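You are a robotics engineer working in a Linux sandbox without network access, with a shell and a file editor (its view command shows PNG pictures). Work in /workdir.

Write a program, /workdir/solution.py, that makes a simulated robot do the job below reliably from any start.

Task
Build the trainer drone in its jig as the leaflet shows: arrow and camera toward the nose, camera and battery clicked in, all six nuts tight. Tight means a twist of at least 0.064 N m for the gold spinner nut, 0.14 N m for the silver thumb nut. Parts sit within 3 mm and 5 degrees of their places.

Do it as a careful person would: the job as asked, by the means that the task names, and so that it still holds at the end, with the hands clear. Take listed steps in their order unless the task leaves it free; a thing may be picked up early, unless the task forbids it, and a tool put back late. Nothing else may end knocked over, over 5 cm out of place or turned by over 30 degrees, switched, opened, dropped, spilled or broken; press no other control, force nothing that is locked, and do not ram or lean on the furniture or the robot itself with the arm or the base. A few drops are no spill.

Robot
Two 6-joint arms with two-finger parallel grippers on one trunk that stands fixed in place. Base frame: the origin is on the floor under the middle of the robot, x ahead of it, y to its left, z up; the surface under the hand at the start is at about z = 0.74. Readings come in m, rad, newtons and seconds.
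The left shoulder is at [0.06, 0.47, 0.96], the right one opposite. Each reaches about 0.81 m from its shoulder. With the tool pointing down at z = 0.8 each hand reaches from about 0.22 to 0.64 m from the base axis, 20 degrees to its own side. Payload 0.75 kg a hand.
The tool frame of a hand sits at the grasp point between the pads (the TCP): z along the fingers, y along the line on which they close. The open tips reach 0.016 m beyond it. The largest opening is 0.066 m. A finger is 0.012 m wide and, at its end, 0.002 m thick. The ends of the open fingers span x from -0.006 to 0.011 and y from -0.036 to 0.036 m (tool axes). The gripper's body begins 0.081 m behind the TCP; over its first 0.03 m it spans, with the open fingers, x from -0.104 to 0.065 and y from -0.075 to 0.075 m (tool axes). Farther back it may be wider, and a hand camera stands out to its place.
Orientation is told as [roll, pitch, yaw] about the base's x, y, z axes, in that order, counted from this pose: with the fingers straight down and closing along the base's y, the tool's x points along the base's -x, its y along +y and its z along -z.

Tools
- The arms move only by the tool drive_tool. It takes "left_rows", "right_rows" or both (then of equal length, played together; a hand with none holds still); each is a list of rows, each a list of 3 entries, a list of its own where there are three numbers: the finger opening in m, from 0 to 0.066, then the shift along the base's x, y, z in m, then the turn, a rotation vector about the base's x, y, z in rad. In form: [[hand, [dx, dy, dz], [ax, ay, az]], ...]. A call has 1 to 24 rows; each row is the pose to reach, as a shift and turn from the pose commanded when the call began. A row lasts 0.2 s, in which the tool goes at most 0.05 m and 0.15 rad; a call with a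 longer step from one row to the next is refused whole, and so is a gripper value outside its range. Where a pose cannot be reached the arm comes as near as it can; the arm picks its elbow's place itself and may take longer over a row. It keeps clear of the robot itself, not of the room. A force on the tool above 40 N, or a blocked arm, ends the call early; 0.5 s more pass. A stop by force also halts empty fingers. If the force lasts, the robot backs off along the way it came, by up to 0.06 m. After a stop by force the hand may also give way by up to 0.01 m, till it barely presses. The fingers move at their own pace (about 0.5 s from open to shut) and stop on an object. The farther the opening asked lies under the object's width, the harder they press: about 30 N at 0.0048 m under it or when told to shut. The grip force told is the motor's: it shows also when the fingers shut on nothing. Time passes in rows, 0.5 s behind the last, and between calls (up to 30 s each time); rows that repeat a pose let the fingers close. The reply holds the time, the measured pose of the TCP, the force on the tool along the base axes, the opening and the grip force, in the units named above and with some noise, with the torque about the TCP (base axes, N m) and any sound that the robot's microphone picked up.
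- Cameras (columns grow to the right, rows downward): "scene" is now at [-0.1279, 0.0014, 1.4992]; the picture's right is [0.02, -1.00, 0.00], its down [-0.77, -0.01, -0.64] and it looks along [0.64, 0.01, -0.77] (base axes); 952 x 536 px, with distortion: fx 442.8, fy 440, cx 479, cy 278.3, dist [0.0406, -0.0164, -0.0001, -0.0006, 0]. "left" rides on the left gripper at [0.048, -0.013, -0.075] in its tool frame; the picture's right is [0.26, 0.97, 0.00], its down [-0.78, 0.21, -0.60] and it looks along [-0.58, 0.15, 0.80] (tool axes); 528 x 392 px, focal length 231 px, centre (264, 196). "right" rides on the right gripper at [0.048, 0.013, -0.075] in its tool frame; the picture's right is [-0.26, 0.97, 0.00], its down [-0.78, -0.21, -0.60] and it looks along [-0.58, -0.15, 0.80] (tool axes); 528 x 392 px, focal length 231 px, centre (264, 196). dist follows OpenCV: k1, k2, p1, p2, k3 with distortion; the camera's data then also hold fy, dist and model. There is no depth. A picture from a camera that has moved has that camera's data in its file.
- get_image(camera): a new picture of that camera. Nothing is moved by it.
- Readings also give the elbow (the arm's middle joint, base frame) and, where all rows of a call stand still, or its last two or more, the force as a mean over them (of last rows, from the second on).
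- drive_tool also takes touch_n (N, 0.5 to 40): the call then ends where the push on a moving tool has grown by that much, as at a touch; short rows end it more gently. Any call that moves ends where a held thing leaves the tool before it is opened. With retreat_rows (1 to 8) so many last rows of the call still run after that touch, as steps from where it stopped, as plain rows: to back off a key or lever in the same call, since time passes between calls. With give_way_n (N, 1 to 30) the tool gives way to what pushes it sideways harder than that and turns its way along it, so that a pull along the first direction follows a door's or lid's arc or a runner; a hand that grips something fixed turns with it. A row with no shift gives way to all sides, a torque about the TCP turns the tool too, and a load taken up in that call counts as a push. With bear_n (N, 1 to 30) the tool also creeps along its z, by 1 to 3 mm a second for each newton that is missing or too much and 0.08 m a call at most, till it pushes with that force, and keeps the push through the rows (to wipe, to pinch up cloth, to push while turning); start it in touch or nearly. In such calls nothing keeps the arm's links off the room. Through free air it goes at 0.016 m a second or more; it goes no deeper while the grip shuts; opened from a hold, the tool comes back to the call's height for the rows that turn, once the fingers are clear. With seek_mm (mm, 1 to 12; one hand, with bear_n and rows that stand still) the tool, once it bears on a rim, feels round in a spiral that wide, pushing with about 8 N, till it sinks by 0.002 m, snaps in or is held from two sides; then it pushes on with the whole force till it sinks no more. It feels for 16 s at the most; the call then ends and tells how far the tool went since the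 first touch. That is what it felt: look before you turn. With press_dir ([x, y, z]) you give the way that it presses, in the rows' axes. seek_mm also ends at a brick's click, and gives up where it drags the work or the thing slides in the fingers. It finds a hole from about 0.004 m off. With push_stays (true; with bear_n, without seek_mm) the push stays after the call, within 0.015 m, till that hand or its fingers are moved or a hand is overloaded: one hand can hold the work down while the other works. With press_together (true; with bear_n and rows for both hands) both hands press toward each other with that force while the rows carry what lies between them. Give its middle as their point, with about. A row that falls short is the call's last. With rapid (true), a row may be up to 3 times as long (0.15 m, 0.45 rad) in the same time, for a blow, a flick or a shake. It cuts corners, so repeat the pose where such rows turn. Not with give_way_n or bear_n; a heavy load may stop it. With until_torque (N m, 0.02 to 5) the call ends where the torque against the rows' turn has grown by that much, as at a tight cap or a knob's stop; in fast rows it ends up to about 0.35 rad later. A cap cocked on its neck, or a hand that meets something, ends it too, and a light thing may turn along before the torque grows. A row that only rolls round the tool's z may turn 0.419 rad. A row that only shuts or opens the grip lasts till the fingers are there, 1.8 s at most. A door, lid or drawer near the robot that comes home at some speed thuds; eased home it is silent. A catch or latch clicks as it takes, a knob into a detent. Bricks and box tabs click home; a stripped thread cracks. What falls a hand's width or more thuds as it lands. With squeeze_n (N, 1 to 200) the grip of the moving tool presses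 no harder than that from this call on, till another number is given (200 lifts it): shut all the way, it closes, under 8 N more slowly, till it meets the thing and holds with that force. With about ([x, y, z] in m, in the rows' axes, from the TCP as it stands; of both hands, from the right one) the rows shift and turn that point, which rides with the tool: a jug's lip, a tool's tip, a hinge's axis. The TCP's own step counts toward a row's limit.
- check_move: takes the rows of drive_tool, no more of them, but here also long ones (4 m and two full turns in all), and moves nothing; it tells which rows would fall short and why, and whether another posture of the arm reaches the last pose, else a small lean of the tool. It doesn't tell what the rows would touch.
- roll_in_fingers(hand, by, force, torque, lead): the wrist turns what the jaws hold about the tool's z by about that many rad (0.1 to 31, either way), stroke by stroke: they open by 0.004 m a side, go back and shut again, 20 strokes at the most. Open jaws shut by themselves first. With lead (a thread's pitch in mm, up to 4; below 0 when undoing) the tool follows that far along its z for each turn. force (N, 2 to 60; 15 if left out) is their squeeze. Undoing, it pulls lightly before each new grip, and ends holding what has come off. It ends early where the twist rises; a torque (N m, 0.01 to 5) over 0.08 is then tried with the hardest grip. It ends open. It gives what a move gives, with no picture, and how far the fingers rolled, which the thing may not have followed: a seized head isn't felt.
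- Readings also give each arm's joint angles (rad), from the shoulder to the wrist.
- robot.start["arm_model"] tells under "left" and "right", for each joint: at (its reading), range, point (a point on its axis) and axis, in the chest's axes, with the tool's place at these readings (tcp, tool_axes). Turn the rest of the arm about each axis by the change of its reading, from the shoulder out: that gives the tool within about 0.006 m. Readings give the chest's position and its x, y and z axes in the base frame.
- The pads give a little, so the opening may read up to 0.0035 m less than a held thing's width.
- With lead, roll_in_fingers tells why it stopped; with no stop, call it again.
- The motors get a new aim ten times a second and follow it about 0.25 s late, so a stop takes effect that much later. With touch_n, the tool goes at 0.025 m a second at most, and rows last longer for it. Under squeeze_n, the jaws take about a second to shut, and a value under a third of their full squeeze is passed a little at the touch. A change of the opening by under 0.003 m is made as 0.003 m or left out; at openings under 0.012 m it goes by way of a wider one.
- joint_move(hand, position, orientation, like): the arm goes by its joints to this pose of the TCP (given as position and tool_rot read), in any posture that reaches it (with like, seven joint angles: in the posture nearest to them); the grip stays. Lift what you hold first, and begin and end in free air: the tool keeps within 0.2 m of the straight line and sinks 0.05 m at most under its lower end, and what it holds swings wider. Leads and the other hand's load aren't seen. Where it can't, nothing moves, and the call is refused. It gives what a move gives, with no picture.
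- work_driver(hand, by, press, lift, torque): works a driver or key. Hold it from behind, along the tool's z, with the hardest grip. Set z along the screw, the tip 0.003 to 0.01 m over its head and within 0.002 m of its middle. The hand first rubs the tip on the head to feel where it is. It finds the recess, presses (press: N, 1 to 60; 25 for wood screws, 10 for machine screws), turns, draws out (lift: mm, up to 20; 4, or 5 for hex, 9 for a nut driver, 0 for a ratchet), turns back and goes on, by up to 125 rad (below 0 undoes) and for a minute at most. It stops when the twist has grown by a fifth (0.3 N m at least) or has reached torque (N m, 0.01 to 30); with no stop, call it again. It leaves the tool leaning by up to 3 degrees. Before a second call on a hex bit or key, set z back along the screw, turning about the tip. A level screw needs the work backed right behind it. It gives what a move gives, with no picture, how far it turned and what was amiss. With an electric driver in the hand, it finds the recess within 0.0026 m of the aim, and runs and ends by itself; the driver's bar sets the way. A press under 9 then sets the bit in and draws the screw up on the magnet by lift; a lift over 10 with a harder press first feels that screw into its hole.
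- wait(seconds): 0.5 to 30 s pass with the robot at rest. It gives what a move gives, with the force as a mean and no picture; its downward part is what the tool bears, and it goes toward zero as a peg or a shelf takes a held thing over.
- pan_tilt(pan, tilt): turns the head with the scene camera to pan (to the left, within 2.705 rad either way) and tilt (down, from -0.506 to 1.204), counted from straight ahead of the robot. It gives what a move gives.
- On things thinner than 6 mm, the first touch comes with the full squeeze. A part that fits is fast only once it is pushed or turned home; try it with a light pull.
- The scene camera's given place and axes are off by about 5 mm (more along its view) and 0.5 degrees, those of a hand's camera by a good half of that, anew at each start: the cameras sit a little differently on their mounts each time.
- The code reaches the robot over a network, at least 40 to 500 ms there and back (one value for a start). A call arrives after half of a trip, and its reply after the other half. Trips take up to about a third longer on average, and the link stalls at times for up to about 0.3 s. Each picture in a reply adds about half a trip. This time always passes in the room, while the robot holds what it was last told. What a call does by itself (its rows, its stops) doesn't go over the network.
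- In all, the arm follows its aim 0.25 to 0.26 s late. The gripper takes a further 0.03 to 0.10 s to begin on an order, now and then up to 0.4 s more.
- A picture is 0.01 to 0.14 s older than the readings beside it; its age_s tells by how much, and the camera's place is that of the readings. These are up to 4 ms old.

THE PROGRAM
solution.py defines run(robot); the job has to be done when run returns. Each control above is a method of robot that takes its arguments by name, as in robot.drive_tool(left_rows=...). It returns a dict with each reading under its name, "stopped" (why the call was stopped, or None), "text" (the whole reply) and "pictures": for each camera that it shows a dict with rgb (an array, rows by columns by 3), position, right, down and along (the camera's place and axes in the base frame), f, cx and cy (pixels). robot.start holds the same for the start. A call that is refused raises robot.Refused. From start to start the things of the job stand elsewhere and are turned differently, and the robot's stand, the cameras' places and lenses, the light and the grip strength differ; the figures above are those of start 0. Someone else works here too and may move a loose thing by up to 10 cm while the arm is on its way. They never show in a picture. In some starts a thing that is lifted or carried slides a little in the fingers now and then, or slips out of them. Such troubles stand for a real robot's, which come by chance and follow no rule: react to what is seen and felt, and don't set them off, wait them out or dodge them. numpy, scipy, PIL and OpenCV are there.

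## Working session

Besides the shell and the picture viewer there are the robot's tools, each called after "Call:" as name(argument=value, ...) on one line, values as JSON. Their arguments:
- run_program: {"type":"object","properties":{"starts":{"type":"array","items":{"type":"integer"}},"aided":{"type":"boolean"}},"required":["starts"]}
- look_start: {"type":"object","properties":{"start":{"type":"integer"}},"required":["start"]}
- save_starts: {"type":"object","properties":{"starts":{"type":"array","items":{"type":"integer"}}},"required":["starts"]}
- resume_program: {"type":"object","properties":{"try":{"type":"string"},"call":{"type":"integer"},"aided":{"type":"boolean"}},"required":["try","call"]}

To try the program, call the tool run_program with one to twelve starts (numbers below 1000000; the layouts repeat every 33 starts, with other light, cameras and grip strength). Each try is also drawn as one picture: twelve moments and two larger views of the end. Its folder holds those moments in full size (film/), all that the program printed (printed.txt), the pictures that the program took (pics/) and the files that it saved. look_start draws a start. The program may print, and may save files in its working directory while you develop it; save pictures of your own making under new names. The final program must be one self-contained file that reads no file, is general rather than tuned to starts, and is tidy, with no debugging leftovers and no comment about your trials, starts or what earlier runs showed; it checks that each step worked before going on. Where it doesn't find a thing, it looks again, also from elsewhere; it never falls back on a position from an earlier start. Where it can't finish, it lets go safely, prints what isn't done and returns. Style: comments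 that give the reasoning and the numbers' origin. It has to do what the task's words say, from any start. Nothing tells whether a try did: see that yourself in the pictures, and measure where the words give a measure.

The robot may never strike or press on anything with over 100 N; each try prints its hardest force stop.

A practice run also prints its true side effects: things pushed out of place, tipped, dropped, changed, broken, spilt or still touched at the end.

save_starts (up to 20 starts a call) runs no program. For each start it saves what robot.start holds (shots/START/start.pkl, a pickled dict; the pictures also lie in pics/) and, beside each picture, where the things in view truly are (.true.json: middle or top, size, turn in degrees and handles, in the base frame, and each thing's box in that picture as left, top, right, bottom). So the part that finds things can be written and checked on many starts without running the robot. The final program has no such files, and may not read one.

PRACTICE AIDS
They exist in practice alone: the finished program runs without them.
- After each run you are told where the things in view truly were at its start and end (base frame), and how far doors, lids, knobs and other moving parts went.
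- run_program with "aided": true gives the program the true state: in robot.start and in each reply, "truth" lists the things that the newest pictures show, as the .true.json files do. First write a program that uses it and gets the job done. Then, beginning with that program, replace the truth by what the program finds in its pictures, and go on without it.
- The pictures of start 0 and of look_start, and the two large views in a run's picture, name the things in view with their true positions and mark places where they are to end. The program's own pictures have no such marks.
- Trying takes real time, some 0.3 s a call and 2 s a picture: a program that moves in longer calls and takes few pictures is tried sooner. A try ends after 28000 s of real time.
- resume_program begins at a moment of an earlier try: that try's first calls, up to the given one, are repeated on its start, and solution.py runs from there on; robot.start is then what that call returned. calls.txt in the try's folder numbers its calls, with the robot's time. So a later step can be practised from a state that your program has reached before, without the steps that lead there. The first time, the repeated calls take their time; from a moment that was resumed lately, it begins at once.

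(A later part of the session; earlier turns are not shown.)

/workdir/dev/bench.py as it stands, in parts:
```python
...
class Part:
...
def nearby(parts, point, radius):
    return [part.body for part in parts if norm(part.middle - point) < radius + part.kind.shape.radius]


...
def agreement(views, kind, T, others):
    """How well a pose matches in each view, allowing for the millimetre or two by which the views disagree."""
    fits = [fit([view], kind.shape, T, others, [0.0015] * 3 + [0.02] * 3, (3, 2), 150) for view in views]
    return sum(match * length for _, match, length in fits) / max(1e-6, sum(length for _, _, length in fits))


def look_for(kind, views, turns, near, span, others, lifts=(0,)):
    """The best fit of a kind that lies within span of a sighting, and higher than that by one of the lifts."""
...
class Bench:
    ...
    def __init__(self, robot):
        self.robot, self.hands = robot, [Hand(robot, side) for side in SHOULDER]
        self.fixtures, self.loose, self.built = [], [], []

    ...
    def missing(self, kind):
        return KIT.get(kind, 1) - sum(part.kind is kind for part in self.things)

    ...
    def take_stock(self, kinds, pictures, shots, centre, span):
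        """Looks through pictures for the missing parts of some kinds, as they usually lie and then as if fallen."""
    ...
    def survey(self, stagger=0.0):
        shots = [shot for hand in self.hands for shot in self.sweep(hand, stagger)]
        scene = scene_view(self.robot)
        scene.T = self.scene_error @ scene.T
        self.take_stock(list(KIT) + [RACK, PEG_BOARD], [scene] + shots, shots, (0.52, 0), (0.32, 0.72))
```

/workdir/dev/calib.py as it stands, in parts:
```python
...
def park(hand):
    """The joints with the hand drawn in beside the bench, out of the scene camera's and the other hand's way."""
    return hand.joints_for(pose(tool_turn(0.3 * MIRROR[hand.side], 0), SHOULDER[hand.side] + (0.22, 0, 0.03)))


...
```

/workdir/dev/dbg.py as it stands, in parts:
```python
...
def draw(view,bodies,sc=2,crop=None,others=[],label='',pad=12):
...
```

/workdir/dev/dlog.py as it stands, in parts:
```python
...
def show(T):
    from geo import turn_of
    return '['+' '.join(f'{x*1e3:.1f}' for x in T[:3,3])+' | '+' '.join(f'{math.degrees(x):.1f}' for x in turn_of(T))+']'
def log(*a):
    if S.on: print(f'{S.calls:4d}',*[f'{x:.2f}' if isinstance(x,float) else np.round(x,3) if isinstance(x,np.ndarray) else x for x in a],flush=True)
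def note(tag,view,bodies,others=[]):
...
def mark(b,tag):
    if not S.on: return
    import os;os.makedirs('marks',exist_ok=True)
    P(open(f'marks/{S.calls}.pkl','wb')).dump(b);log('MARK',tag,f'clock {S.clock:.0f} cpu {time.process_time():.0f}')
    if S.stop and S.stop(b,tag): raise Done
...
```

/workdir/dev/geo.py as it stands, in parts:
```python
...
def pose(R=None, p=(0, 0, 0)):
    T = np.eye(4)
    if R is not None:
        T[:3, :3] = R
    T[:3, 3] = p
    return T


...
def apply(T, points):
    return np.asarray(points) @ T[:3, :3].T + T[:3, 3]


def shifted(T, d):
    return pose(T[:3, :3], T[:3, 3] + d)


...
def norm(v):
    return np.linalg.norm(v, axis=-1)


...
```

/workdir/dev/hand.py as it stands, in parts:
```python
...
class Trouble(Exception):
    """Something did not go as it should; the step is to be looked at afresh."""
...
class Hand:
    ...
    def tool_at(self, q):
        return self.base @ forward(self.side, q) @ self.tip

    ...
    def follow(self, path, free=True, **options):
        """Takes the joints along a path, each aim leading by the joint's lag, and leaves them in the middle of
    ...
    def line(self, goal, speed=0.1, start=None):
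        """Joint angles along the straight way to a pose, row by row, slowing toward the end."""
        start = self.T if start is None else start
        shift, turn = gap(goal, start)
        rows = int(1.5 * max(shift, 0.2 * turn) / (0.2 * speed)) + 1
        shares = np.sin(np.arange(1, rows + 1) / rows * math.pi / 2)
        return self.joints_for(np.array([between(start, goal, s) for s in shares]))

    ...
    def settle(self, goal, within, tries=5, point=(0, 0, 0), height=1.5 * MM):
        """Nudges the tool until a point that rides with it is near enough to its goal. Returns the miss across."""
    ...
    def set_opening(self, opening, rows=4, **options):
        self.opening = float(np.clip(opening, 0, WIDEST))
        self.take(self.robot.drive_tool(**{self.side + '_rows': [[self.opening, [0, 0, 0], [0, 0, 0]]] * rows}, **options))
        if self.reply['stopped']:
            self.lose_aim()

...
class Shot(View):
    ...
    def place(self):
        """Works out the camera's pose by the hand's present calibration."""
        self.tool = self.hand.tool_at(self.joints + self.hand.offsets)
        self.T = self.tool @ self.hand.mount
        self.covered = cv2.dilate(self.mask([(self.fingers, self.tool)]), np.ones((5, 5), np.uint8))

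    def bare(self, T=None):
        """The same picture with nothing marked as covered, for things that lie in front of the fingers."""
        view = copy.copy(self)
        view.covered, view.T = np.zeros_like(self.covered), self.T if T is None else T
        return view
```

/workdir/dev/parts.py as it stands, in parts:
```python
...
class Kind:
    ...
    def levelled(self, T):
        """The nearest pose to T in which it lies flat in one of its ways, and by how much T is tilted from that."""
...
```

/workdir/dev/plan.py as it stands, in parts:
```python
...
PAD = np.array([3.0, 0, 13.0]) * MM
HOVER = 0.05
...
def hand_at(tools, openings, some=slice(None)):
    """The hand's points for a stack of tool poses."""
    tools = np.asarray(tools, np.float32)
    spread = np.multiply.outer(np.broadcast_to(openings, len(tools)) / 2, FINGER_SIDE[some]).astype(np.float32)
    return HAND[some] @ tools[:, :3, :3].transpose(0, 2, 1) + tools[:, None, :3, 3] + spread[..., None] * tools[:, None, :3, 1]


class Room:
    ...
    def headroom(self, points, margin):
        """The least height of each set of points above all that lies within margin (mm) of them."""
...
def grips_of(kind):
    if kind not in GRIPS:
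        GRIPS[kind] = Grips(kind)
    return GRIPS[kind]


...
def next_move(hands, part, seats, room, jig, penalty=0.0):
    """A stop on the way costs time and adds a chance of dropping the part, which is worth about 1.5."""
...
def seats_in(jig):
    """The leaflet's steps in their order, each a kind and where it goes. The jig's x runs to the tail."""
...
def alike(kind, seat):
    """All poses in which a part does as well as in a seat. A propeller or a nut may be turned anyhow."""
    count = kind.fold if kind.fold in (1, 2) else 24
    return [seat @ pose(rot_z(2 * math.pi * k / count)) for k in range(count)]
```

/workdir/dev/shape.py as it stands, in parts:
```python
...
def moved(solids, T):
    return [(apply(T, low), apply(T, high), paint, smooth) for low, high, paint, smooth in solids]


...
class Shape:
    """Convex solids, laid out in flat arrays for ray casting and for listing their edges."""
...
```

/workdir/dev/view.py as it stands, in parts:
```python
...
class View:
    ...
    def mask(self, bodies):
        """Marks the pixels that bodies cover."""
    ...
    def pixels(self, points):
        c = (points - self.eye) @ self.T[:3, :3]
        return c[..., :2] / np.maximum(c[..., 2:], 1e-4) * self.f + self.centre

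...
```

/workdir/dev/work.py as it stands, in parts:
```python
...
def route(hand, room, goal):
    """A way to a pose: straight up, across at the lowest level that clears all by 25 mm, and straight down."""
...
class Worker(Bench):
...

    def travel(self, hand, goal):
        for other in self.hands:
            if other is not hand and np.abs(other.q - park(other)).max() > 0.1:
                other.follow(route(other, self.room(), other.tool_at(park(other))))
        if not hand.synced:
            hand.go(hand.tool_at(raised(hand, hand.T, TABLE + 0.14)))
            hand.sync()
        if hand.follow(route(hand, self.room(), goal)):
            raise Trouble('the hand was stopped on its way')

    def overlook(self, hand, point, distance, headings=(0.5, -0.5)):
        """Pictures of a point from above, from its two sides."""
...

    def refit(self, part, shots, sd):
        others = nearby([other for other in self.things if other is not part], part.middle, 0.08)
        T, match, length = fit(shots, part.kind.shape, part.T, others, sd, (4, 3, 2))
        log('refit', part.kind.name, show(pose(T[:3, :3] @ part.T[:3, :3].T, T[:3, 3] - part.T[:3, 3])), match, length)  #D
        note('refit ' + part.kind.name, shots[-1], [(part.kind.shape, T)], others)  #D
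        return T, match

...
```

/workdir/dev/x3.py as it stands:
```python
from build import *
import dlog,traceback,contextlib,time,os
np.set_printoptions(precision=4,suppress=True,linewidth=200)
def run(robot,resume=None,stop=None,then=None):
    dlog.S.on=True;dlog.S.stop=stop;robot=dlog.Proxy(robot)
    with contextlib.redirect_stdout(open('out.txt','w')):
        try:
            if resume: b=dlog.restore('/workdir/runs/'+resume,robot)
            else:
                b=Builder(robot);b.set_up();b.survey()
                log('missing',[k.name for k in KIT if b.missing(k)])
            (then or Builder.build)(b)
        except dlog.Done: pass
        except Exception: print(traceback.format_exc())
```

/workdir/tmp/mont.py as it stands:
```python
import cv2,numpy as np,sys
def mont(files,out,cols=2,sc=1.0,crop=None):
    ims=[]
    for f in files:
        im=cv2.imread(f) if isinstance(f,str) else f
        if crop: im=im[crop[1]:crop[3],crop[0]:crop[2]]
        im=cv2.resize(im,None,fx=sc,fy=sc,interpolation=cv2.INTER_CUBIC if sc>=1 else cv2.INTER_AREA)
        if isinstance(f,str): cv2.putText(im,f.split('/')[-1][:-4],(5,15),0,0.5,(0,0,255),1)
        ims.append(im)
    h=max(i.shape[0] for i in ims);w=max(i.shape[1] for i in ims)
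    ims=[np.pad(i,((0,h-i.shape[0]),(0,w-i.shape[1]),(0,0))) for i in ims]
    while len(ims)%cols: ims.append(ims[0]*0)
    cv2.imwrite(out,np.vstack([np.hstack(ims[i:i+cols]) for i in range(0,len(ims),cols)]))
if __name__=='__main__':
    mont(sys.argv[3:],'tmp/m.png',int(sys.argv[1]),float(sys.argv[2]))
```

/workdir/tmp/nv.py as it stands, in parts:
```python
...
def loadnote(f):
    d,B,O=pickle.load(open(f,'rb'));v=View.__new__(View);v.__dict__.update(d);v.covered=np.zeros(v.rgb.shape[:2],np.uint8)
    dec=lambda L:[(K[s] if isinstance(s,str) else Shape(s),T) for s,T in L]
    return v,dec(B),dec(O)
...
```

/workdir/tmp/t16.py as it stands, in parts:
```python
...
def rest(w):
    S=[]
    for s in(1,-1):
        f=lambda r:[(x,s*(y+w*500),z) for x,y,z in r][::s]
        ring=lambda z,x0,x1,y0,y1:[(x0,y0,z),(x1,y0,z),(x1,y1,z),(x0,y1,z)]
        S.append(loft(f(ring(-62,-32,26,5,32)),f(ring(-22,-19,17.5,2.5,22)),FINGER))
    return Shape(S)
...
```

```bash
cd /workdir; python - <<'E'
s=open('dev/work.py').read()
a=s.index('    def refit(');
s=s[:a]+'''    def around(self, part):
        return nearby([other for other in self.things if other is not part], part.middle, 0.08)

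    def inspect(self, hand, part):
        """Measures a loose part closely."""
        kind, others = part.kind, self.around(part)
        hand.opening = WIDEST
        shots = self.overlook(hand, part.middle, max(0.15, 2.5 * kind.shape.radius))
        seen = look_for(kind, shots, [part.T[:3, :3]], part.T, 0.01, others, (0, 0.004))
        level, tilt = kind.levelled(seen.T)
        log('inspect', kind.name, show(inv(part.T) @ seen.T), seen.match, 'foot', seen.foot * 1e3, 'tilt', math.degrees(tilt))  #D
        if tilt < 0.2 and shots:
            level = fit(shots, kind.shape, level, others, [0.003] * 3 + [0.002, 0.002, 0.05], (4, 3, 2))[0]
            flat = Part(kind, level, agreement(shots, kind, level, others))
            log('   flat', flat.match, 'foot', flat.foot * 1e3)  #D
            seen = flat if flat.match > seen.match - 0.03 else seen
        for shot in shots: note('inspect ' + kind.name, shot, [seen.body], others)  #D
        if seen.match < kind.sure - 0.1:
            self.lose(part, f'the {kind.name} is no longer where it was')
        part.T, part.match = seen.T, seen.match

    def lose(self, part, why):
        if part in self.loose:
            self.loose.remove(part)
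        self.last_seen[part.kind] = part.middle
        raise Trouble(why)

    def search(self, kind):
        """Looks for a missing part round where it was last seen, and then all over the bench."""
        if kind in self.last_seen:
            point = self.last_seen.pop(kind) * (1, 1, 0) + TABLE * UP
            hand = self.nearest(point)
            hand.opening = WIDEST
            shots = self.overlook(hand, point, 0.3, (0.5, 0, -0.5))
            self.take_stock([kind], shots, shots, point[:2], 0.15)
        for stagger in (0.03, -0.03):
            if self.missing(kind):
                self.rest(self.hands)
                self.survey(stagger)

    def nearest(self, point):
        return min(self.hands, key=lambda hand: norm(point - SHOULDER[hand.side]))

    def take(self, hand, part, grip):
        kind, grips, others = part.kind, grips_of(part.kind), self.around(part)
        hold, width, first, shots = grips.T[grip], grips.width[grip], part.T, []

        def look():
            shots.append(hand.look())
            part.T, match, length = fit(shots, kind.shape, part.T, others, [1.5 * MM, 1.5 * MM, MM, 0.003, 0.003, 0.02], (4, 3, 2), prior=first)
            log('refit', show(inv(first) @ part.T), match, length)  #D
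            note('refit ' + kind.name, shots[-1], [part.body], others)  #D
            if agreement(shots[-1:], kind, part.T, others) < 0.5 * part.match:
                hand.go(shifted(hand.T, HOVER * UP))
                self.lose(part, f'the {kind.name} is no longer where it was')

        hand.opening = min(WIDEST, width + 0.03)
        self.travel(hand, shifted(part.T @ hold, HOVER * UP))
        look()
        room = self.room(part)
        hand.opening = min(WIDEST, width + next((spare for spare in (0.018, 0.013) if room.headroom(
            hand_at([part.T @ hold], width + spare), 3)[0] > -0.5 * MM), 0.008))
        hand.follow(hand.line(part.T @ hold, 0.06), free=False)
        look()
        hand.settle(part.T @ hold, MM, 2, PAD, MM)
        log('grasp miss', show(inv(part.T @ hold) @ hand.T))  #D
        hand.set_opening(0, 5)
        log('closed', hand.width * 1e3, 'of', width * 1e3, show(inv(part.T @ hold) @ hand.T))  #D
        # The fingers draw the part to the middle between them.
        held = inv(hand.T) @ part.T
        held[1, 3] -= apply(held, grips.centre[grip])[1]
        self.loose.remove(part)
        hand.load, hand.expected = Part(kind, held), held
        hand.go(shifted(hand.T, HOVER * UP), 0.06, free=False)
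        self.weigh_up(hand, hand.look())

    def weigh_up(self, hand, shot):
        """Measures how the load lies in the fingers. It turns most easily about the line on which they close."""
        load, view, fingers = hand.load, shot.bare(hand.mount), [(shot.fingers, np.eye(4))]
        shape, pivot = load.kind.shape, apply(inv(load.T), PAD)
        T, match, length = fit([view], shape, load.T, fingers, [0.7 * MM, 0.3 * MM, 0.7 * MM, 0.005, 0.006, 0.015], (4, 3, 2),
                               prior=hand.expected, pivot=pivot)
        slid, better, _ = fit([view], shape, load.T, fingers, [3 * MM, 0.4 * MM, 3 * MM, 0.02, 0.15, 0.05], (10, 6, 3, 2), pivot=pivot)
        d = lambda T: show(pose(T[:3, :3] @ hand.expected[:3, :3].T, apply(T @ inv(hand.expected), PAD) - PAD))  #D
        log('in hand', d(T), match, length, 'free', d(slid), better, hand.width * 1e3)  #D
        if better > match + 0.05:
            T, match, hand.expected = slid, better, slid
        note('held ' + load.kind.name, view, [(load.kind.shape, T)], fingers)  #D
        load.T, load.match = T, match
'''
s=s.replace('''    def travel(self, hand, goal):
        for other in self.hands:
            if other is not hand and np.abs(other.q - park(other)).max() > 0.1:
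                other.follow(route(other, self.room(), other.tool_at(park(other))))
''','''    def rest(self, hands):
        for hand in hands:
            if np.abs(hand.q - park(hand)).max() > 0.1:
                hand.follow(route(hand, self.room(), hand.tool_at(park(hand))))

    def travel(self, hand, goal):
        self.rest(other for other in self.hands if other is not hand)
''')
open('dev/work.py','w').write(s)
s=open('dev/bench.py').read()
s=s.replace("self.fixtures, self.loose, self.built = [], [], []","self.fixtures, self.loose, self.built, self.last_seen = [], [], [], {}")
open('dev/bench.py','w').write(s)
E
cat > dev/build.py <<'E'
from work import *
#--


class Search:
    """Where a hole may yet be, given that the pictures place it to a millimetre and that it was not under past tries."""

    def __init__(self):
        steps = np.arange(-16, 17) * 0.25 * MM
        self.places = np.stack(np.meshgrid(steps, steps), -1)
        self.odds = (1 + (norm(self.places) / (1.5 * MM)) ** 2) ** -2.5

    def aim(self):
        # The hand lands within about 0.7 mm of its aim.
        return np.r_[self.places.reshape(-1, 2)[cv2.GaussianBlur(self.odds, (0, 0), 3).argmax()], 0]

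    def rule_out(self, place):
        self.odds = self.odds * (1 - 0.8 * np.exp(-(norm(self.places - place[:2]) / MM) ** 4))


class Builder(Worker):
    def host(self, kind, seat):
        if kind.host:
            return next(part for part in self.things if part.kind is kind.host)
        return min((part for part in self.built if part.kind in (RED_ARM, GREY_ARM)), key=lambda part: norm(part.middle - seat[:3, 3]))

    def drone(self):
        return Shape([solid for part in self.fixtures[:1] + self.built
                      for solid in moved(part.kind.shape.solids, inv(self.jig) @ part.T)])

    def sight(self, hand, host, error):
        """Looks at the load and at the part that takes it. Returns how that appears shifted from this posture."""
        shot, load = hand.look(), hand.load
        self.weigh_up(hand, shot)
        shot.covered = shot.covered | cv2.dilate(shot.mask([(load.kind.shape, shot.tool @ load.T)]), np.ones((5, 5), np.uint8))
        drone, site = self.drone(), apply(shot.tool @ load.T, load.kind.mates.mean(0))
        T, match, length = fit([shot], drone, error @ self.jig, [], [1.5 * MM, 1.5 * MM, MM] + [0.003] * 3, (5, 3, 2), 400,
                               prior=self.jig, pivot=apply(inv(self.jig), site))
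        error = T @ inv(self.jig)
        others = [(part.kind.shape, error @ part.T) for part in self.fixtures[:1] + self.built if part is not host]
        H, match2, length2 = fit([shot], host.kind.shape, error @ host.T, others, [0.4 * MM] * 2 + [0.1 * MM, 0.001, 0.001, 0.004], (2, 2))
        log('sight', show(pose(error[:3, :3], apply(error, site) - site)), match, length, 'host', show(inv(error @ host.T) @ H), match2, length2)  #D
        note('sight', shot, [(load.kind.shape, shot.tool @ load.T), (host.kind.shape, H)], others + [(shot.fingers, shot.tool)])  #D
        return H @ inv(host.T)

    def engage(self, hand, seat, depth):
        """Brings the load onto its pins or between its walls, and down by depth. Returns the seat as the hand sees it."""
        load, search, error = hand.load, Search(), np.eye(4)
        kind, host = load.kind, self.host(load.kind, seat)

        def tool(height, aside=0):
            return shifted(error @ seat, height * UP + aside) @ inv(load.T)

        def offset():
            return apply(hand.T @ load.T, kind.mates) - apply(error @ seat, kind.mates)

        self.travel(hand, tool(kind.entry + 0.015))
        error = self.sight(hand, host, error)
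        hand.go(tool(kind.entry + 0.004), 0.05)
        error = self.sight(hand, host, error)
        for attempt in range(30):
            aside = search.aim()
            above = tool(kind.entry + 0.004, aside)
            hand.follow(np.vstack([hand.line(above, 0.04), hand.line(tool(kind.entry - depth, aside), 0.03, above)]), free=False)
            log('peck', attempt, aside[:2] * 1e3, (offset() - kind.entry * UP).ravel().round(4) * 1e3)  #D
            if offset()[:, 2].max() < kind.entry - 2 * MM or attempt % 4 == 3:
                error = self.sight(hand, host, error)
                log('seen', (offset() - kind.entry * UP).ravel().round(4) * 1e3)  #D
                if offset()[:, 2].max() < kind.entry - 2 * MM:
                    return error @ seat
            search.rule_out(offset().mean(0))
        raise Trouble(f'the {kind.name} does not go in')

    def insert(self, hand, seat):
        load = hand.load
        kind = load.kind
        seen = self.engage(hand, seat, min(kind.entry + 0.003, 0.009))
        mark(self, 'engaged')  #D
        if kind.entry > 0.006:
            hand.go(shifted(seen, -0.003 * UP) @ inv(load.T), 0.04, free=False)
            log('down', show(inv(seen) @ hand.T @ load.T))  #D
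        self.let_go(hand)
        self.check(hand, Part(kind, seat), seat)

    def check(self, hand, part, seat):
        kind = part.kind
        hand.go(shifted(hand.T, HOVER * UP), 0.06)
        hand.opening = WIDEST
        shots = self.overlook(hand, part.middle, max(0.15, 2.2 * kind.shape.radius))
        drone = self.drone()
        for shot in shots:
            T = fit([shot], drone, self.jig, [part.body], [2 * MM] * 3 + [0.005] * 3, (5, 3, 2), 400, pivot=apply(inv(self.jig), part.middle))[0]
            shot.T = self.jig @ inv(T) @ shot.T
        others = [(drone, self.jig)]
        free, better, _ = fit(shots, kind.shape, seat, others, [3 * MM] * 3 + [0.06] * 3, (8, 5, 3, 2))
        part.T, match, _ = fit(shots, kind.shape, seat, others, [0.7 * MM, 0.7 * MM, 0.1 * MM, 0.001, 0.001, 0.03], (4, 3, 2), pivot=kind.mates.mean(0))
        log('PLACED', kind.name, show(inv(seat) @ part.T), match, 'free', show(inv(seat) @ free), better)  #D
        for shot in shots: note('check ' + kind.name, shot, [part.body], others)  #D
        self.built.append(part)

    def let_go(self, hand):
        hand.set_opening(hand.width + 0.012, 4)
        hand.load = None

    def set_down(self, hand, goal):
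        load = hand.load
        self.travel(hand, shifted(goal, 0.025 * UP) @ inv(load.T))
        self.weigh_up(hand, hand.look())
        hand.go(shifted(goal, -0.003 * UP) @ inv(load.T), 0.04, free=False)
        log('set down', show(inv(goal) @ hand.T @ load.T))  #D
        self.let_go(hand)
        self.loose.append(Part(load.kind, goal))
        hand.go(shifted(hand.T, HOVER * UP), 0.06)

    def carry(self, kind, seat):
        """Takes a part of a kind one carry further. Returns whether it is then in its seat."""
        if not any(part.kind is kind for part in self.loose):
            self.search(kind)
        part = min((part for part in self.loose if part.kind is kind), key=lambda part: norm(part.middle - seat[:3, 3]))
        move = next_move(self.hands, part, alike(kind, seat), self.room(part), self.jig)
        hand = move.hand or self.nearest(part.middle)
        self.inspect(hand, part)
        move = next_move(self.hands, part, alike(kind, seat), self.room(part), self.jig)
        log('move', kind.name, move.hand.side, move.cost, move.final, show(move.goal), 'hold', grips_of(kind).centre[move.grip] * 1e3)  #D
        if move.hand is not hand:
            self.inspect(move.hand, part)
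        self.take(move.hand, part, move.grip)
        self.move = move  #D
        mark(self, 'held')  #D
        (self.insert if move.final else self.set_down)(move.hand, move.goal)
        return move.final

    def build(self):
        for kind, seat in seats_in(self.jig)[len(self.built):]:
            mark(self, 'step')  #D
            if kind.host:
                host = self.host(kind, seat)
                seat = host.T @ inv(next((T for k, T in seats_in(self.jig) if k is kind.host), self.jig)) @ seat if kind.host.fold == 1 else seat
            for attempt in range(8):
                try:
                    if self.carry(kind, seat):
                        break
                except Trouble as trouble:
                    log('TROUBLE', trouble)  #D
                    if any(hand.load for hand in self.hands): raise  #D
E
python - <<'E'
s=open('/workdir/dev/x3.py').read()
s=s.replace("robot)\n            else:","robot);b.__dict__.setdefault('last_seen',{})\n            else:")
open('/workdir/dev/x3.py','w').write(s)
E
cat > solution.py <<'E'
import sys;sys.path.insert(0,'/workdir/dev')
import x3
def run(robot): x3.run(robot,'011_start0/marks/201.pkl',stop=lambda b,tag:len(b.built)>=6 and tag=='engaged')
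E
python -c "import solution"
```

```text
(no output)
```

Call:
resume_program(try="011_start0", call=201)

```text
start 0: the program ran to its end; ended at 727 s after 125 calls; force stops 0; side effects: tq camera is still touched; picture: runs/013_start0/film.png
truly, at the start (base frame, m): bottom plate middle [0.665, -0.165, 0.767], turned -176.0 degrees; red motor arm middle [0.364, -0.246, 0.76], turned -1.0 degrees; red motor arm middle [0.363, -0.144, 0.76], turned 82.0 degrees; grey motor arm middle [0.422, -0.346, 0.76], turned 76.0 degrees; grey motor arm middle [0.367, -0.516, 0.76], turned 72.0 degrees; clamp plate middle [0.533, -0.26, 0.765], turned -58.0 degrees; autopilot board middle [0.345, -0.029, 0.748], turned -146.0 degrees; battery plate middle [0.642, -0.459, 0.751], turned -84.0 degrees; white propeller middle [0.454, 0.327, 0.764], turned 0.0 degrees; blue propeller middle [0.586, 0.329, 0.764], turned 0.0 degrees; white propeller middle [0.454, 0.191, 0.764], turned 0.0 degrees; blue propeller middle [0.573, 0.205, 0.75], turned 6.0 degrees; yellow camera middle [0.354, 0.054, 0.751], turned 157.0 degrees; silver thumb nut middle [0.408, 0.092, 0.746], turned 147.0 degrees; silver thumb nut middle [0.523, 0.429, 0.746], turned -35.0 degrees; trainer battery middle [0.323, -0.381, 0.756], turned 45.0 degrees
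truly, at the end (base frame, m): bottom plate middle [0.493, -0.05, 0.791], turned -90.0 degrees; red motor arm middle [0.453, -0.101, 0.79], turned -135.0 degrees; red motor arm middle [0.453, 0.004, 0.787], turned 134.0 degrees; grey motor arm middle [0.559, 0.002, 0.787], turned 44.0 degrees; grey motor arm middle [0.558, -0.103, 0.787], turned -46.0 degrees; clamp plate middle [0.506, -0.05, 0.793], turned -90.0 degrees; autopilot board middle [0.345, -0.029, 0.748], turned -146.0 degrees; battery plate middle [0.642, -0.459, 0.751], turned -84.0 degrees; blue propeller middle [0.586, 0.329, 0.764], turned 0.0 degrees; white propeller middle [0.454, 0.191, 0.764], turned 0.0 degrees; blue propeller middle [0.573, 0.205, 0.75], turned 6.0 degrees; yellow camera middle [0.427, -0.05, 0.782], turned -91.0 degrees; silver thumb nut middle [0.408, 0.092, 0.746], turned 147.0 degrees; trainer battery middle [0.323, -0.381, 0.756], turned 45.0 degrees; gold spinner nut middle [0.356, 0.126, 0.747], turned 30.0 degrees; gold spinner nut middle [0.331, 0.366, 0.747], turned 166.0 degrees
```

```bash
cd /workdir; grep -v settle runs/013_start0/out.txt
```

```text
 201 MARK step clock 0 cpu 0
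 205 inspect red motor arm [-0.2 0.3 -0.4 | 0.6 0.3 -0.3] 0.55 foot -2.99 tilt 1.12
 205    flat 0.55 foot -1.71
 205 move red motor arm right 0.79 True [502.4 -48.5 766.4 | -0.8 0.4 134.3] hold [123.5   0.   15. ]
 208 refit [0.6 0.2 -0.0 | -0.1 -0.1 0.4] 0.63 577.55
 210 refit [0.5 0.6 -0.4 | -0.0 -0.2 0.1] 0.57 1362.46
 212 grasp miss [1.1 -1.4 -1.2 | 0.2 -0.1 0.2]
 213 closed 26.60 of 27.00 [1.4 -1.2 -1.2 | 0.2 0.1 0.2]
 215 in hand [-0.3 0.1 -0.3 | -0.2 0.3 -0.4] 0.49 709.91 free [1.6 0.6 -3.0 | 1.5 -4.9 -2.7] 0.49 26.60
 215 MARK held clock 476 cpu 1
 218 in hand [-0.4 0.2 -0.2 | -0.3 0.6 0.1] 0.50 695.36 free [1.9 0.6 -3.4 | 1.2 -5.4 -2.5] 0.52 26.60
 218 sight [-1.5 0.1 -0.6 | -0.2 0.2 0.1] 0.70 1008.73 host [0.1 -0.8 0.0 | -0.0 -0.0 -0.2] 0.67 91.08
 220 in hand [-0.4 0.2 -0.2 | -0.3 0.6 0.0] 0.48 697.52 free [2.3 1.0 -4.1 | 1.0 -7.6 -3.9] 0.51 26.60
 220 sight [-1.2 0.4 -0.6 | -0.2 0.1 0.1] 0.74 909.99 host [0.2 -0.9 0.0 | -0.0 -0.0 -0.2] 0.66 57.46
 221 peck 0 [0. 0.] [ 1.3  1.2 -1.9  1.3  1.2 -1.9]
 222 peck 1 [0. 0.] [ 0.6  0.2 -2.1  0.6  0.2 -2. ]
 223 in hand [-0.5 0.1 0.0 | -0.4 -0.9 0.3] 0.49 697.63 free [1.5 0.5 -3.0 | 2.6 -6.0 -1.5] 0.50 26.60
 223 sight [-1.3 0.3 -0.4 | -0.2 0.1 0.1] 0.71 940.97 host [0.5 -0.7 0.0 | -0.0 -0.0 -0.1] 0.54 57.21
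 223 seen [-0.3 -0.5 -1.1 -0.2 -0.4 -1.2]
 224 peck 2 [0.   0.25] [-0.   0.5 -4.8  0.1  0.7 -4.7]
 225 in hand [-0.7 0.1 0.1 | -0.5 -1.4 0.5] 0.49 680.77 free [1.4 0.6 -3.1 | 2.3 -6.4 -0.5] 0.48 26.60
 225 sight [-1.2 0.2 -0.4 | -0.2 0.1 0.1] 0.74 909.86 host [0.8 0.3 -0.0 | 0.0 -0.0 0.1] 0.47 59.54
 225 seen [-0.7 -0.8 -4.3 -0.6 -0.6 -4.3]
 225 MARK engaged clock 498 cpu 2
 232 PLACED red motor arm [-0.1 -0.1 0.1 | -0.0 -0.0 -1.0] 0.47 free [-0.2 0.0 0.5 | -0.5 0.0 -1.1] 0.47
 232 MARK step clock 515 cpu 2
 236 inspect red motor arm [-0.3 0.7 0.9 | 0.1 -0.3 0.2] 0.53 foot -2.05 tilt 0.85
 236    flat 0.53 foot -1.45
 236 move red motor arm right 0.76 True [502.4 -48.5 766.4 | 0.3 -0.9 -135.7] hold [123.5   0.   15. ]
 238 refit [0.0 -0.9 0.3 | -0.1 0.1 0.1] 0.60 1032.25
 240 refit [-0.0 -1.1 0.1 | -0.4 0.4 0.1] 0.55 2795.53
 242 grasp miss [-0.7 1.3 -0.7 | -0.3 0.0 -0.1]
 243 closed 26.60 of 27.00 [-0.7 0.7 -0.7 | -0.1 -0.1 -0.1]
 245 in hand [-0.4 -0.1 0.3 | 0.7 -0.2 -0.7] 0.50 1772.34 free [0.9 0.5 -1.4 | 2.5 -3.6 -0.3] 0.49 26.60
 245 MARK held clock 542 cpu 3
 248 in hand [-0.3 -0.0 0.0 | 0.3 -0.1 -0.8] 0.49 1760.82 free [2.5 0.6 -3.8 | 2.4 -5.8 -0.6] 0.50 26.60
 248 sight [-0.4 0.1 -0.4 | -0.1 0.5 0.2] 0.56 2626.61 host [0.2 0.2 -0.1 | -0.1 -0.1 -0.1] 0.59 850.59
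 250 in hand [-0.3 0.0 0.1 | 0.2 0.1 -0.8] 0.50 1774.97 free [2.3 0.6 -3.5 | 2.4 -5.6 -0.5] 0.51 26.60
 250 sight [-0.3 -0.0 0.1 | 0.1 0.3 0.2] 0.56 2564.15 host [0.2 0.2 -0.2 | -0.1 -0.0 -0.1] 0.60 842.87
 251 peck 0 [0. 0.] [ 0.9  0.1 -4.5  0.9  0.1 -4.6]
 252 in hand [-0.6 0.1 0.2 | 0.4 0.9 -1.6] 0.43 1811.72 free [2.4 0.6 -3.6 | 2.7 -4.4 -1.6] 0.44 26.60
 252 sight [-0.3 -0.1 0.2 | 0.2 0.1 0.2] 0.56 2346.54 host [0.1 0.3 -0.2 | -0.1 -0.1 -0.2] 0.58 872.03
 252 seen [-0.3  1.  -3.7 -0.2  0.9 -3.9]
 252 MARK engaged clock 556 cpu 3
 258 PLACED red motor arm [-1.6 1.2 0.1 | 0.0 0.0 -0.7] 0.36 free [-2.7 0.1 6.7 | 0.6 3.5 0.0] 0.43
 258 MARK step clock 570 cpu 4
 262 inspect clamp plate [0.2 1.2 0.0 | 0.0 0.2 0.0] 0.70 foot 9.95 tilt 0.45
 262    flat 0.70 foot 10.05
 262 move clamp plate right 1.64 True [502.4 -48.4 771.4 | -0.5 -0.5 -0.7] hold [-52.   0.  18.]
 265 refit [-0.9 0.6 -0.8 | 0.5 -0.2 -0.0] 0.70 951.46
 267 refit [-0.9 0.4 -0.5 | 0.3 -0.1 0.1] 0.68 1967.58
 267 grasp miss [-0.2 -0.0 0.8 | 0.1 0.0 0.4]
 268 closed 10.90 of 11.40 [-0.6 -0.3 0.5 | 0.2 -0.1 0.4]
 270 in hand [-0.6 -0.1 0.4 | 0.2 0.8 0.7] 0.73 972.79 free [-0.7 -0.1 0.5 | 0.2 1.0 0.8] 0.74 10.90
 270 MARK held clock 597 cpu 5
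 272 in hand [0.0 0.1 -0.5 | -0.1 0.3 0.5] 0.72 968.60 free [0.0 0.1 -0.5 | -0.1 0.4 0.5] 0.72 10.90
 272 sight [-0.6 0.1 -0.6 | 0.2 -0.0 0.1] 0.55 2570.05 host [0.3 -0.1 -0.0 | 0.0 -0.0 0.2] 0.75 252.36
 274 in hand [-0.0 0.2 -0.5 | -0.1 0.3 0.5] 0.71 971.99 free [-0.1 0.2 -0.5 | -0.1 0.5 0.5] 0.71 10.90
 274 sight [-1.1 0.1 -0.6 | 0.1 -0.2 0.1] 0.54 2662.61 host [0.4 -0.1 -0.0 | 0.0 -0.0 0.1] 0.63 324.09
 275 peck 0 [0. 0.] [-0.4 -0.6 -8.2 -0.4 -0.6 -8.5]
 276 in hand [-0.0 0.2 -0.5 | -0.0 0.4 0.5] 0.70 977.67 free [-0.1 0.2 -0.4 | 0.0 0.5 0.5] 0.70 10.90
 276 sight [-1.4 0.1 -0.6 | 0.1 -0.3 0.1] 0.52 2642.62 host [0.4 -0.1 -0.0 | 0.0 -0.0 0.1] 0.69 313.43
 276 seen [-0.1 -0.5 -8.2 -0.1 -0.5 -8.5]
 276 MARK engaged clock 607 cpu 5
 277 down [0.5 -0.5 4.8 | -0.1 -0.2 -0.2]
 283 PLACED clamp plate [0.2 0.1 0.0 | 0.0 0.0 -0.2] 0.37 free [0.3 -0.4 6.0 | -0.7 0.6 0.1] 0.71
 283 MARK step clock 623 cpu 6
 290 inspect camera [-0.6 -1.2 -0.8 | -1.5 1.2 -1.1] 0.66 foot -0.01 tilt 0.70
 290    flat 0.66 foot 0.11
 290 move camera left 2.44 False [365.5 170.0 740.0 | 0.0 0.0 180.0] hold [-4.55  0.   16.4 ]
 293 refit [-1.4 2.2 -0.7 | 0.0 -0.1 0.2] 0.66 209.42
 295 refit [-1.3 1.2 -0.8 | 0.1 -0.6 0.4] 0.66 565.41
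 297 grasp miss [-0.1 -0.3 0.3 | 0.0 -0.2 0.2]
 298 closed 25.80 of 26.50 [1.0 -0.4 -0.2 | 0.1 -0.1 0.0]
 300 in hand [0.8 0.1 -0.9 | 0.2 -0.3 -0.1] 0.65 319.54 free [0.8 0.1 -1.1 | 0.3 -1.5 -0.3] 0.65 25.80
 300 MARK held clock 665 cpu 8
 303 in hand [0.3 0.4 0.6 | 0.4 -0.5 0.2] 0.58 307.55 free [0.2 0.3 -0.5 | 0.5 -5.1 -0.1] 0.63 25.80
 304 set down [-3.0 0.6 -0.1 | 0.3 0.6 -0.0]
 311 inspect camera [-4.6 -2.1 -1.1 | 0.2 0.1 -0.2] 0.64 foot -1.10 tilt 0.20
 311    flat 0.65 foot -1.04
 311 move camera left 0.54 True [427.9 -47.6 765.8 | -0.5 -0.5 -0.7] hold [ 0.  0. 17.]
 313 refit [0.5 -0.3 0.1 | -0.1 0.0 0.2] 0.67 203.56
 315 refit [0.6 -0.3 0.1 | -0.1 0.0 0.4] 0.63 496.92
 315 grasp miss [0.1 -0.6 1.2 | 0.1 0.2 0.3]
 316 closed 21.00 of 21.20 [0.0 -0.8 0.9 | 0.1 0.1 0.3]
 318 in hand [0.2 -0.2 -0.1 | -0.1 0.1 0.0] 0.63 255.58 free [0.5 -0.2 -0.3 | -0.6 0.9 -0.3] 0.65 21.00
 318 MARK held clock 709 cpu 8
 322 in hand [0.3 -0.2 -0.2 | -0.1 -0.0 -0.1] 0.60 255.27 free [0.5 -0.2 -0.5 | -0.8 0.6 -0.4] 0.61 21.00
 322 sight [-0.5 -2.5 0.8 | 0.2 0.4 0.3] 0.46 3656.83 host [0.2 -0.3 0.2 | -0.0 -0.0 -0.3] 0.59 243.89
 324 in hand [0.3 -0.2 -0.3 | -0.2 0.0 -0.3] 0.60 257.95 free [0.5 -0.2 -0.5 | -0.9 0.6 -0.6] 0.61 21.00
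 324 sight [-0.5 -2.1 0.6 | 0.2 0.4 0.3] 0.43 3980.50 host [0.2 -0.3 0.1 | -0.0 -0.0 -0.2] 0.44 253.90
 325 peck 0 [0. 0.] [-0.9 -0.5 -3.1]
 326 in hand [0.4 -0.2 -0.4 | -0.2 -0.0 -0.1] 0.61 253.90 free [0.6 -0.2 -0.6 | -0.9 0.4 -0.3] 0.61 21.00
 326 sight [-0.5 -2.4 0.7 | 0.3 0.6 0.2] 0.40 4105.11 host [-0.0 -0.2 -0.0 | -0.0 -0.0 -0.1] 0.46 264.08
 326 seen [-0.6 -0.  -3. ]
 326 MARK engaged clock 727 cpu 9
```

```bash
cd /workdir; cat > tmp/u1.py <<'E'
from nv import *
ims=[]
for f,crop in (('013_start0/notes/0245*held*',None),('013_start0/notes/0240*',None),('013_start0/notes/0215*',None),('011_start0/notes/0118*',None)):
    v,B,O=loadnote(glob.glob('runs/'+f)[0]);c=v.pixels(apply(B[0][1],np.array([.1235,0,.018])));r=int(231*.027/((apply(B[0][1],np.array([.1235,0,.018]))-v.eye)@v.T[:3,2]))
    crop=np.clip(np.r_[c-r,c+r],0,np.r_[v.size,v.size]).astype(int);v.white=v.white*.7;ims+=[draw(v,[],400,crop),draw(v,B,400,crop,O)]
mont(ims,'tmp/m.png',4)
E
python tmp/u1.py; cp tmp/m.png tmp/a.png; python tmp/nv.py 013 2 1.2 0250*held 0252*held
```

```text
2Traceback (most recent call last):
  File "/workdir/tmp/u1.py", line 5, in <module>
    crop=np.clip(np.r_[c-r,c+r],0,np.r_[v.size,v.size]).astype(int);v.white=v.white*.7;ims+=[draw(v,[],400,crop),draw(v,B,400,crop,O)]
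                                                                                             ~~~~^^^^^^^^^^^^^^^
  File "/workdir/dev/dbg.py", line 9, in draw
    if crop=='auto':
       ^^^^^^^^^^^^
ValueError: The truth value of an array with more than one element is ambiguous. Use a.any() or a.all()
```

View /workdir/tmp/a.png

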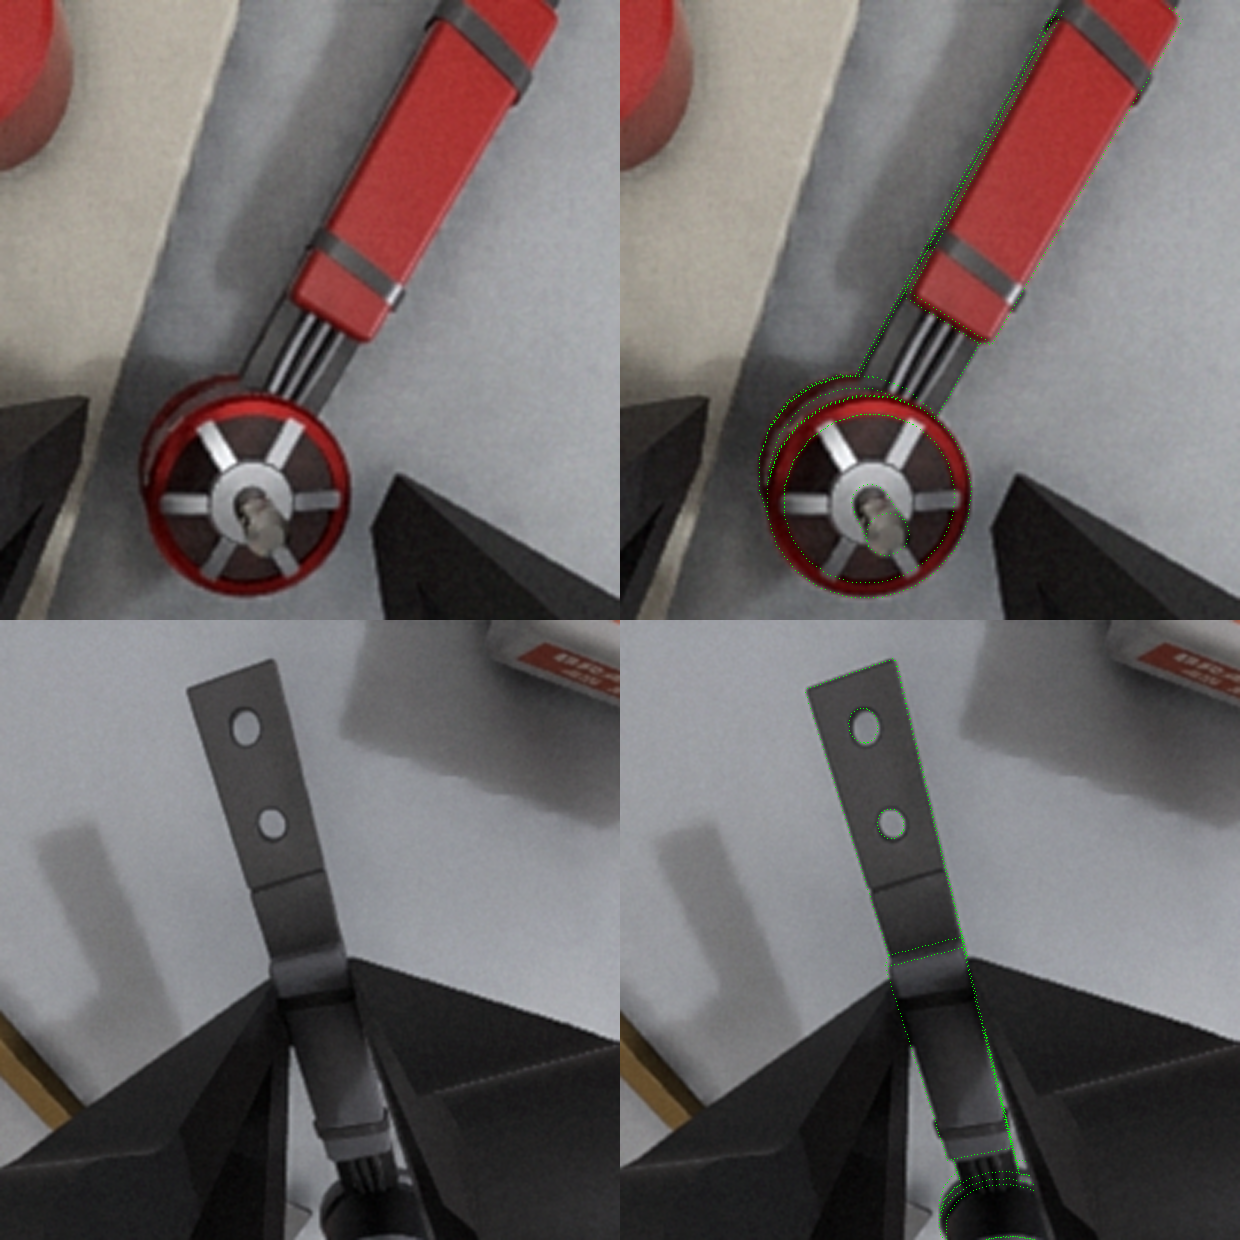

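View /workdir/tmp/m.png

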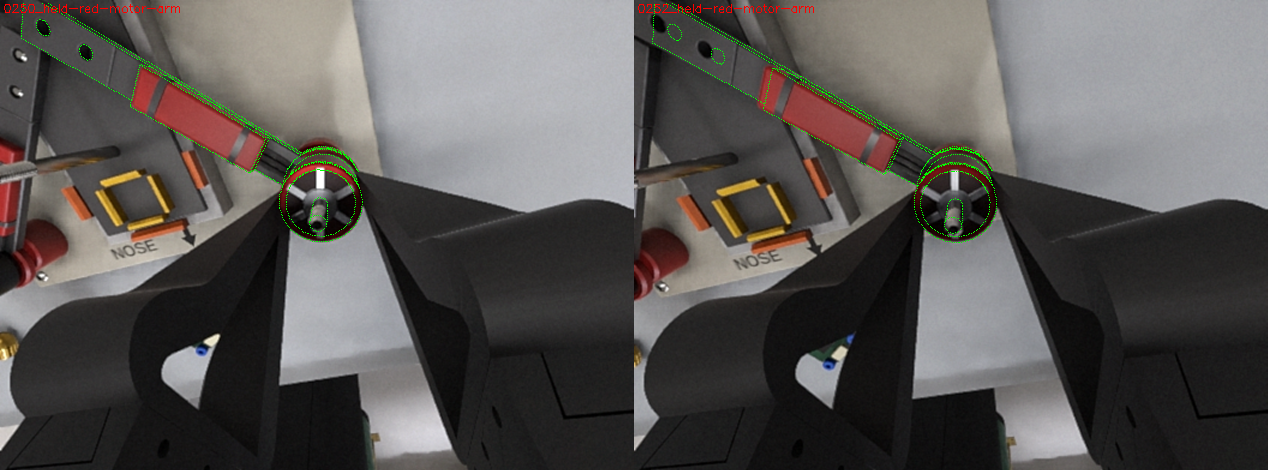

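```bash
cd /workdir; sed -i "s/if crop=='auto':/if isinstance(crop,str):/" dev/dbg.py; python tmp/u1.py
```

```text
(no output)
```

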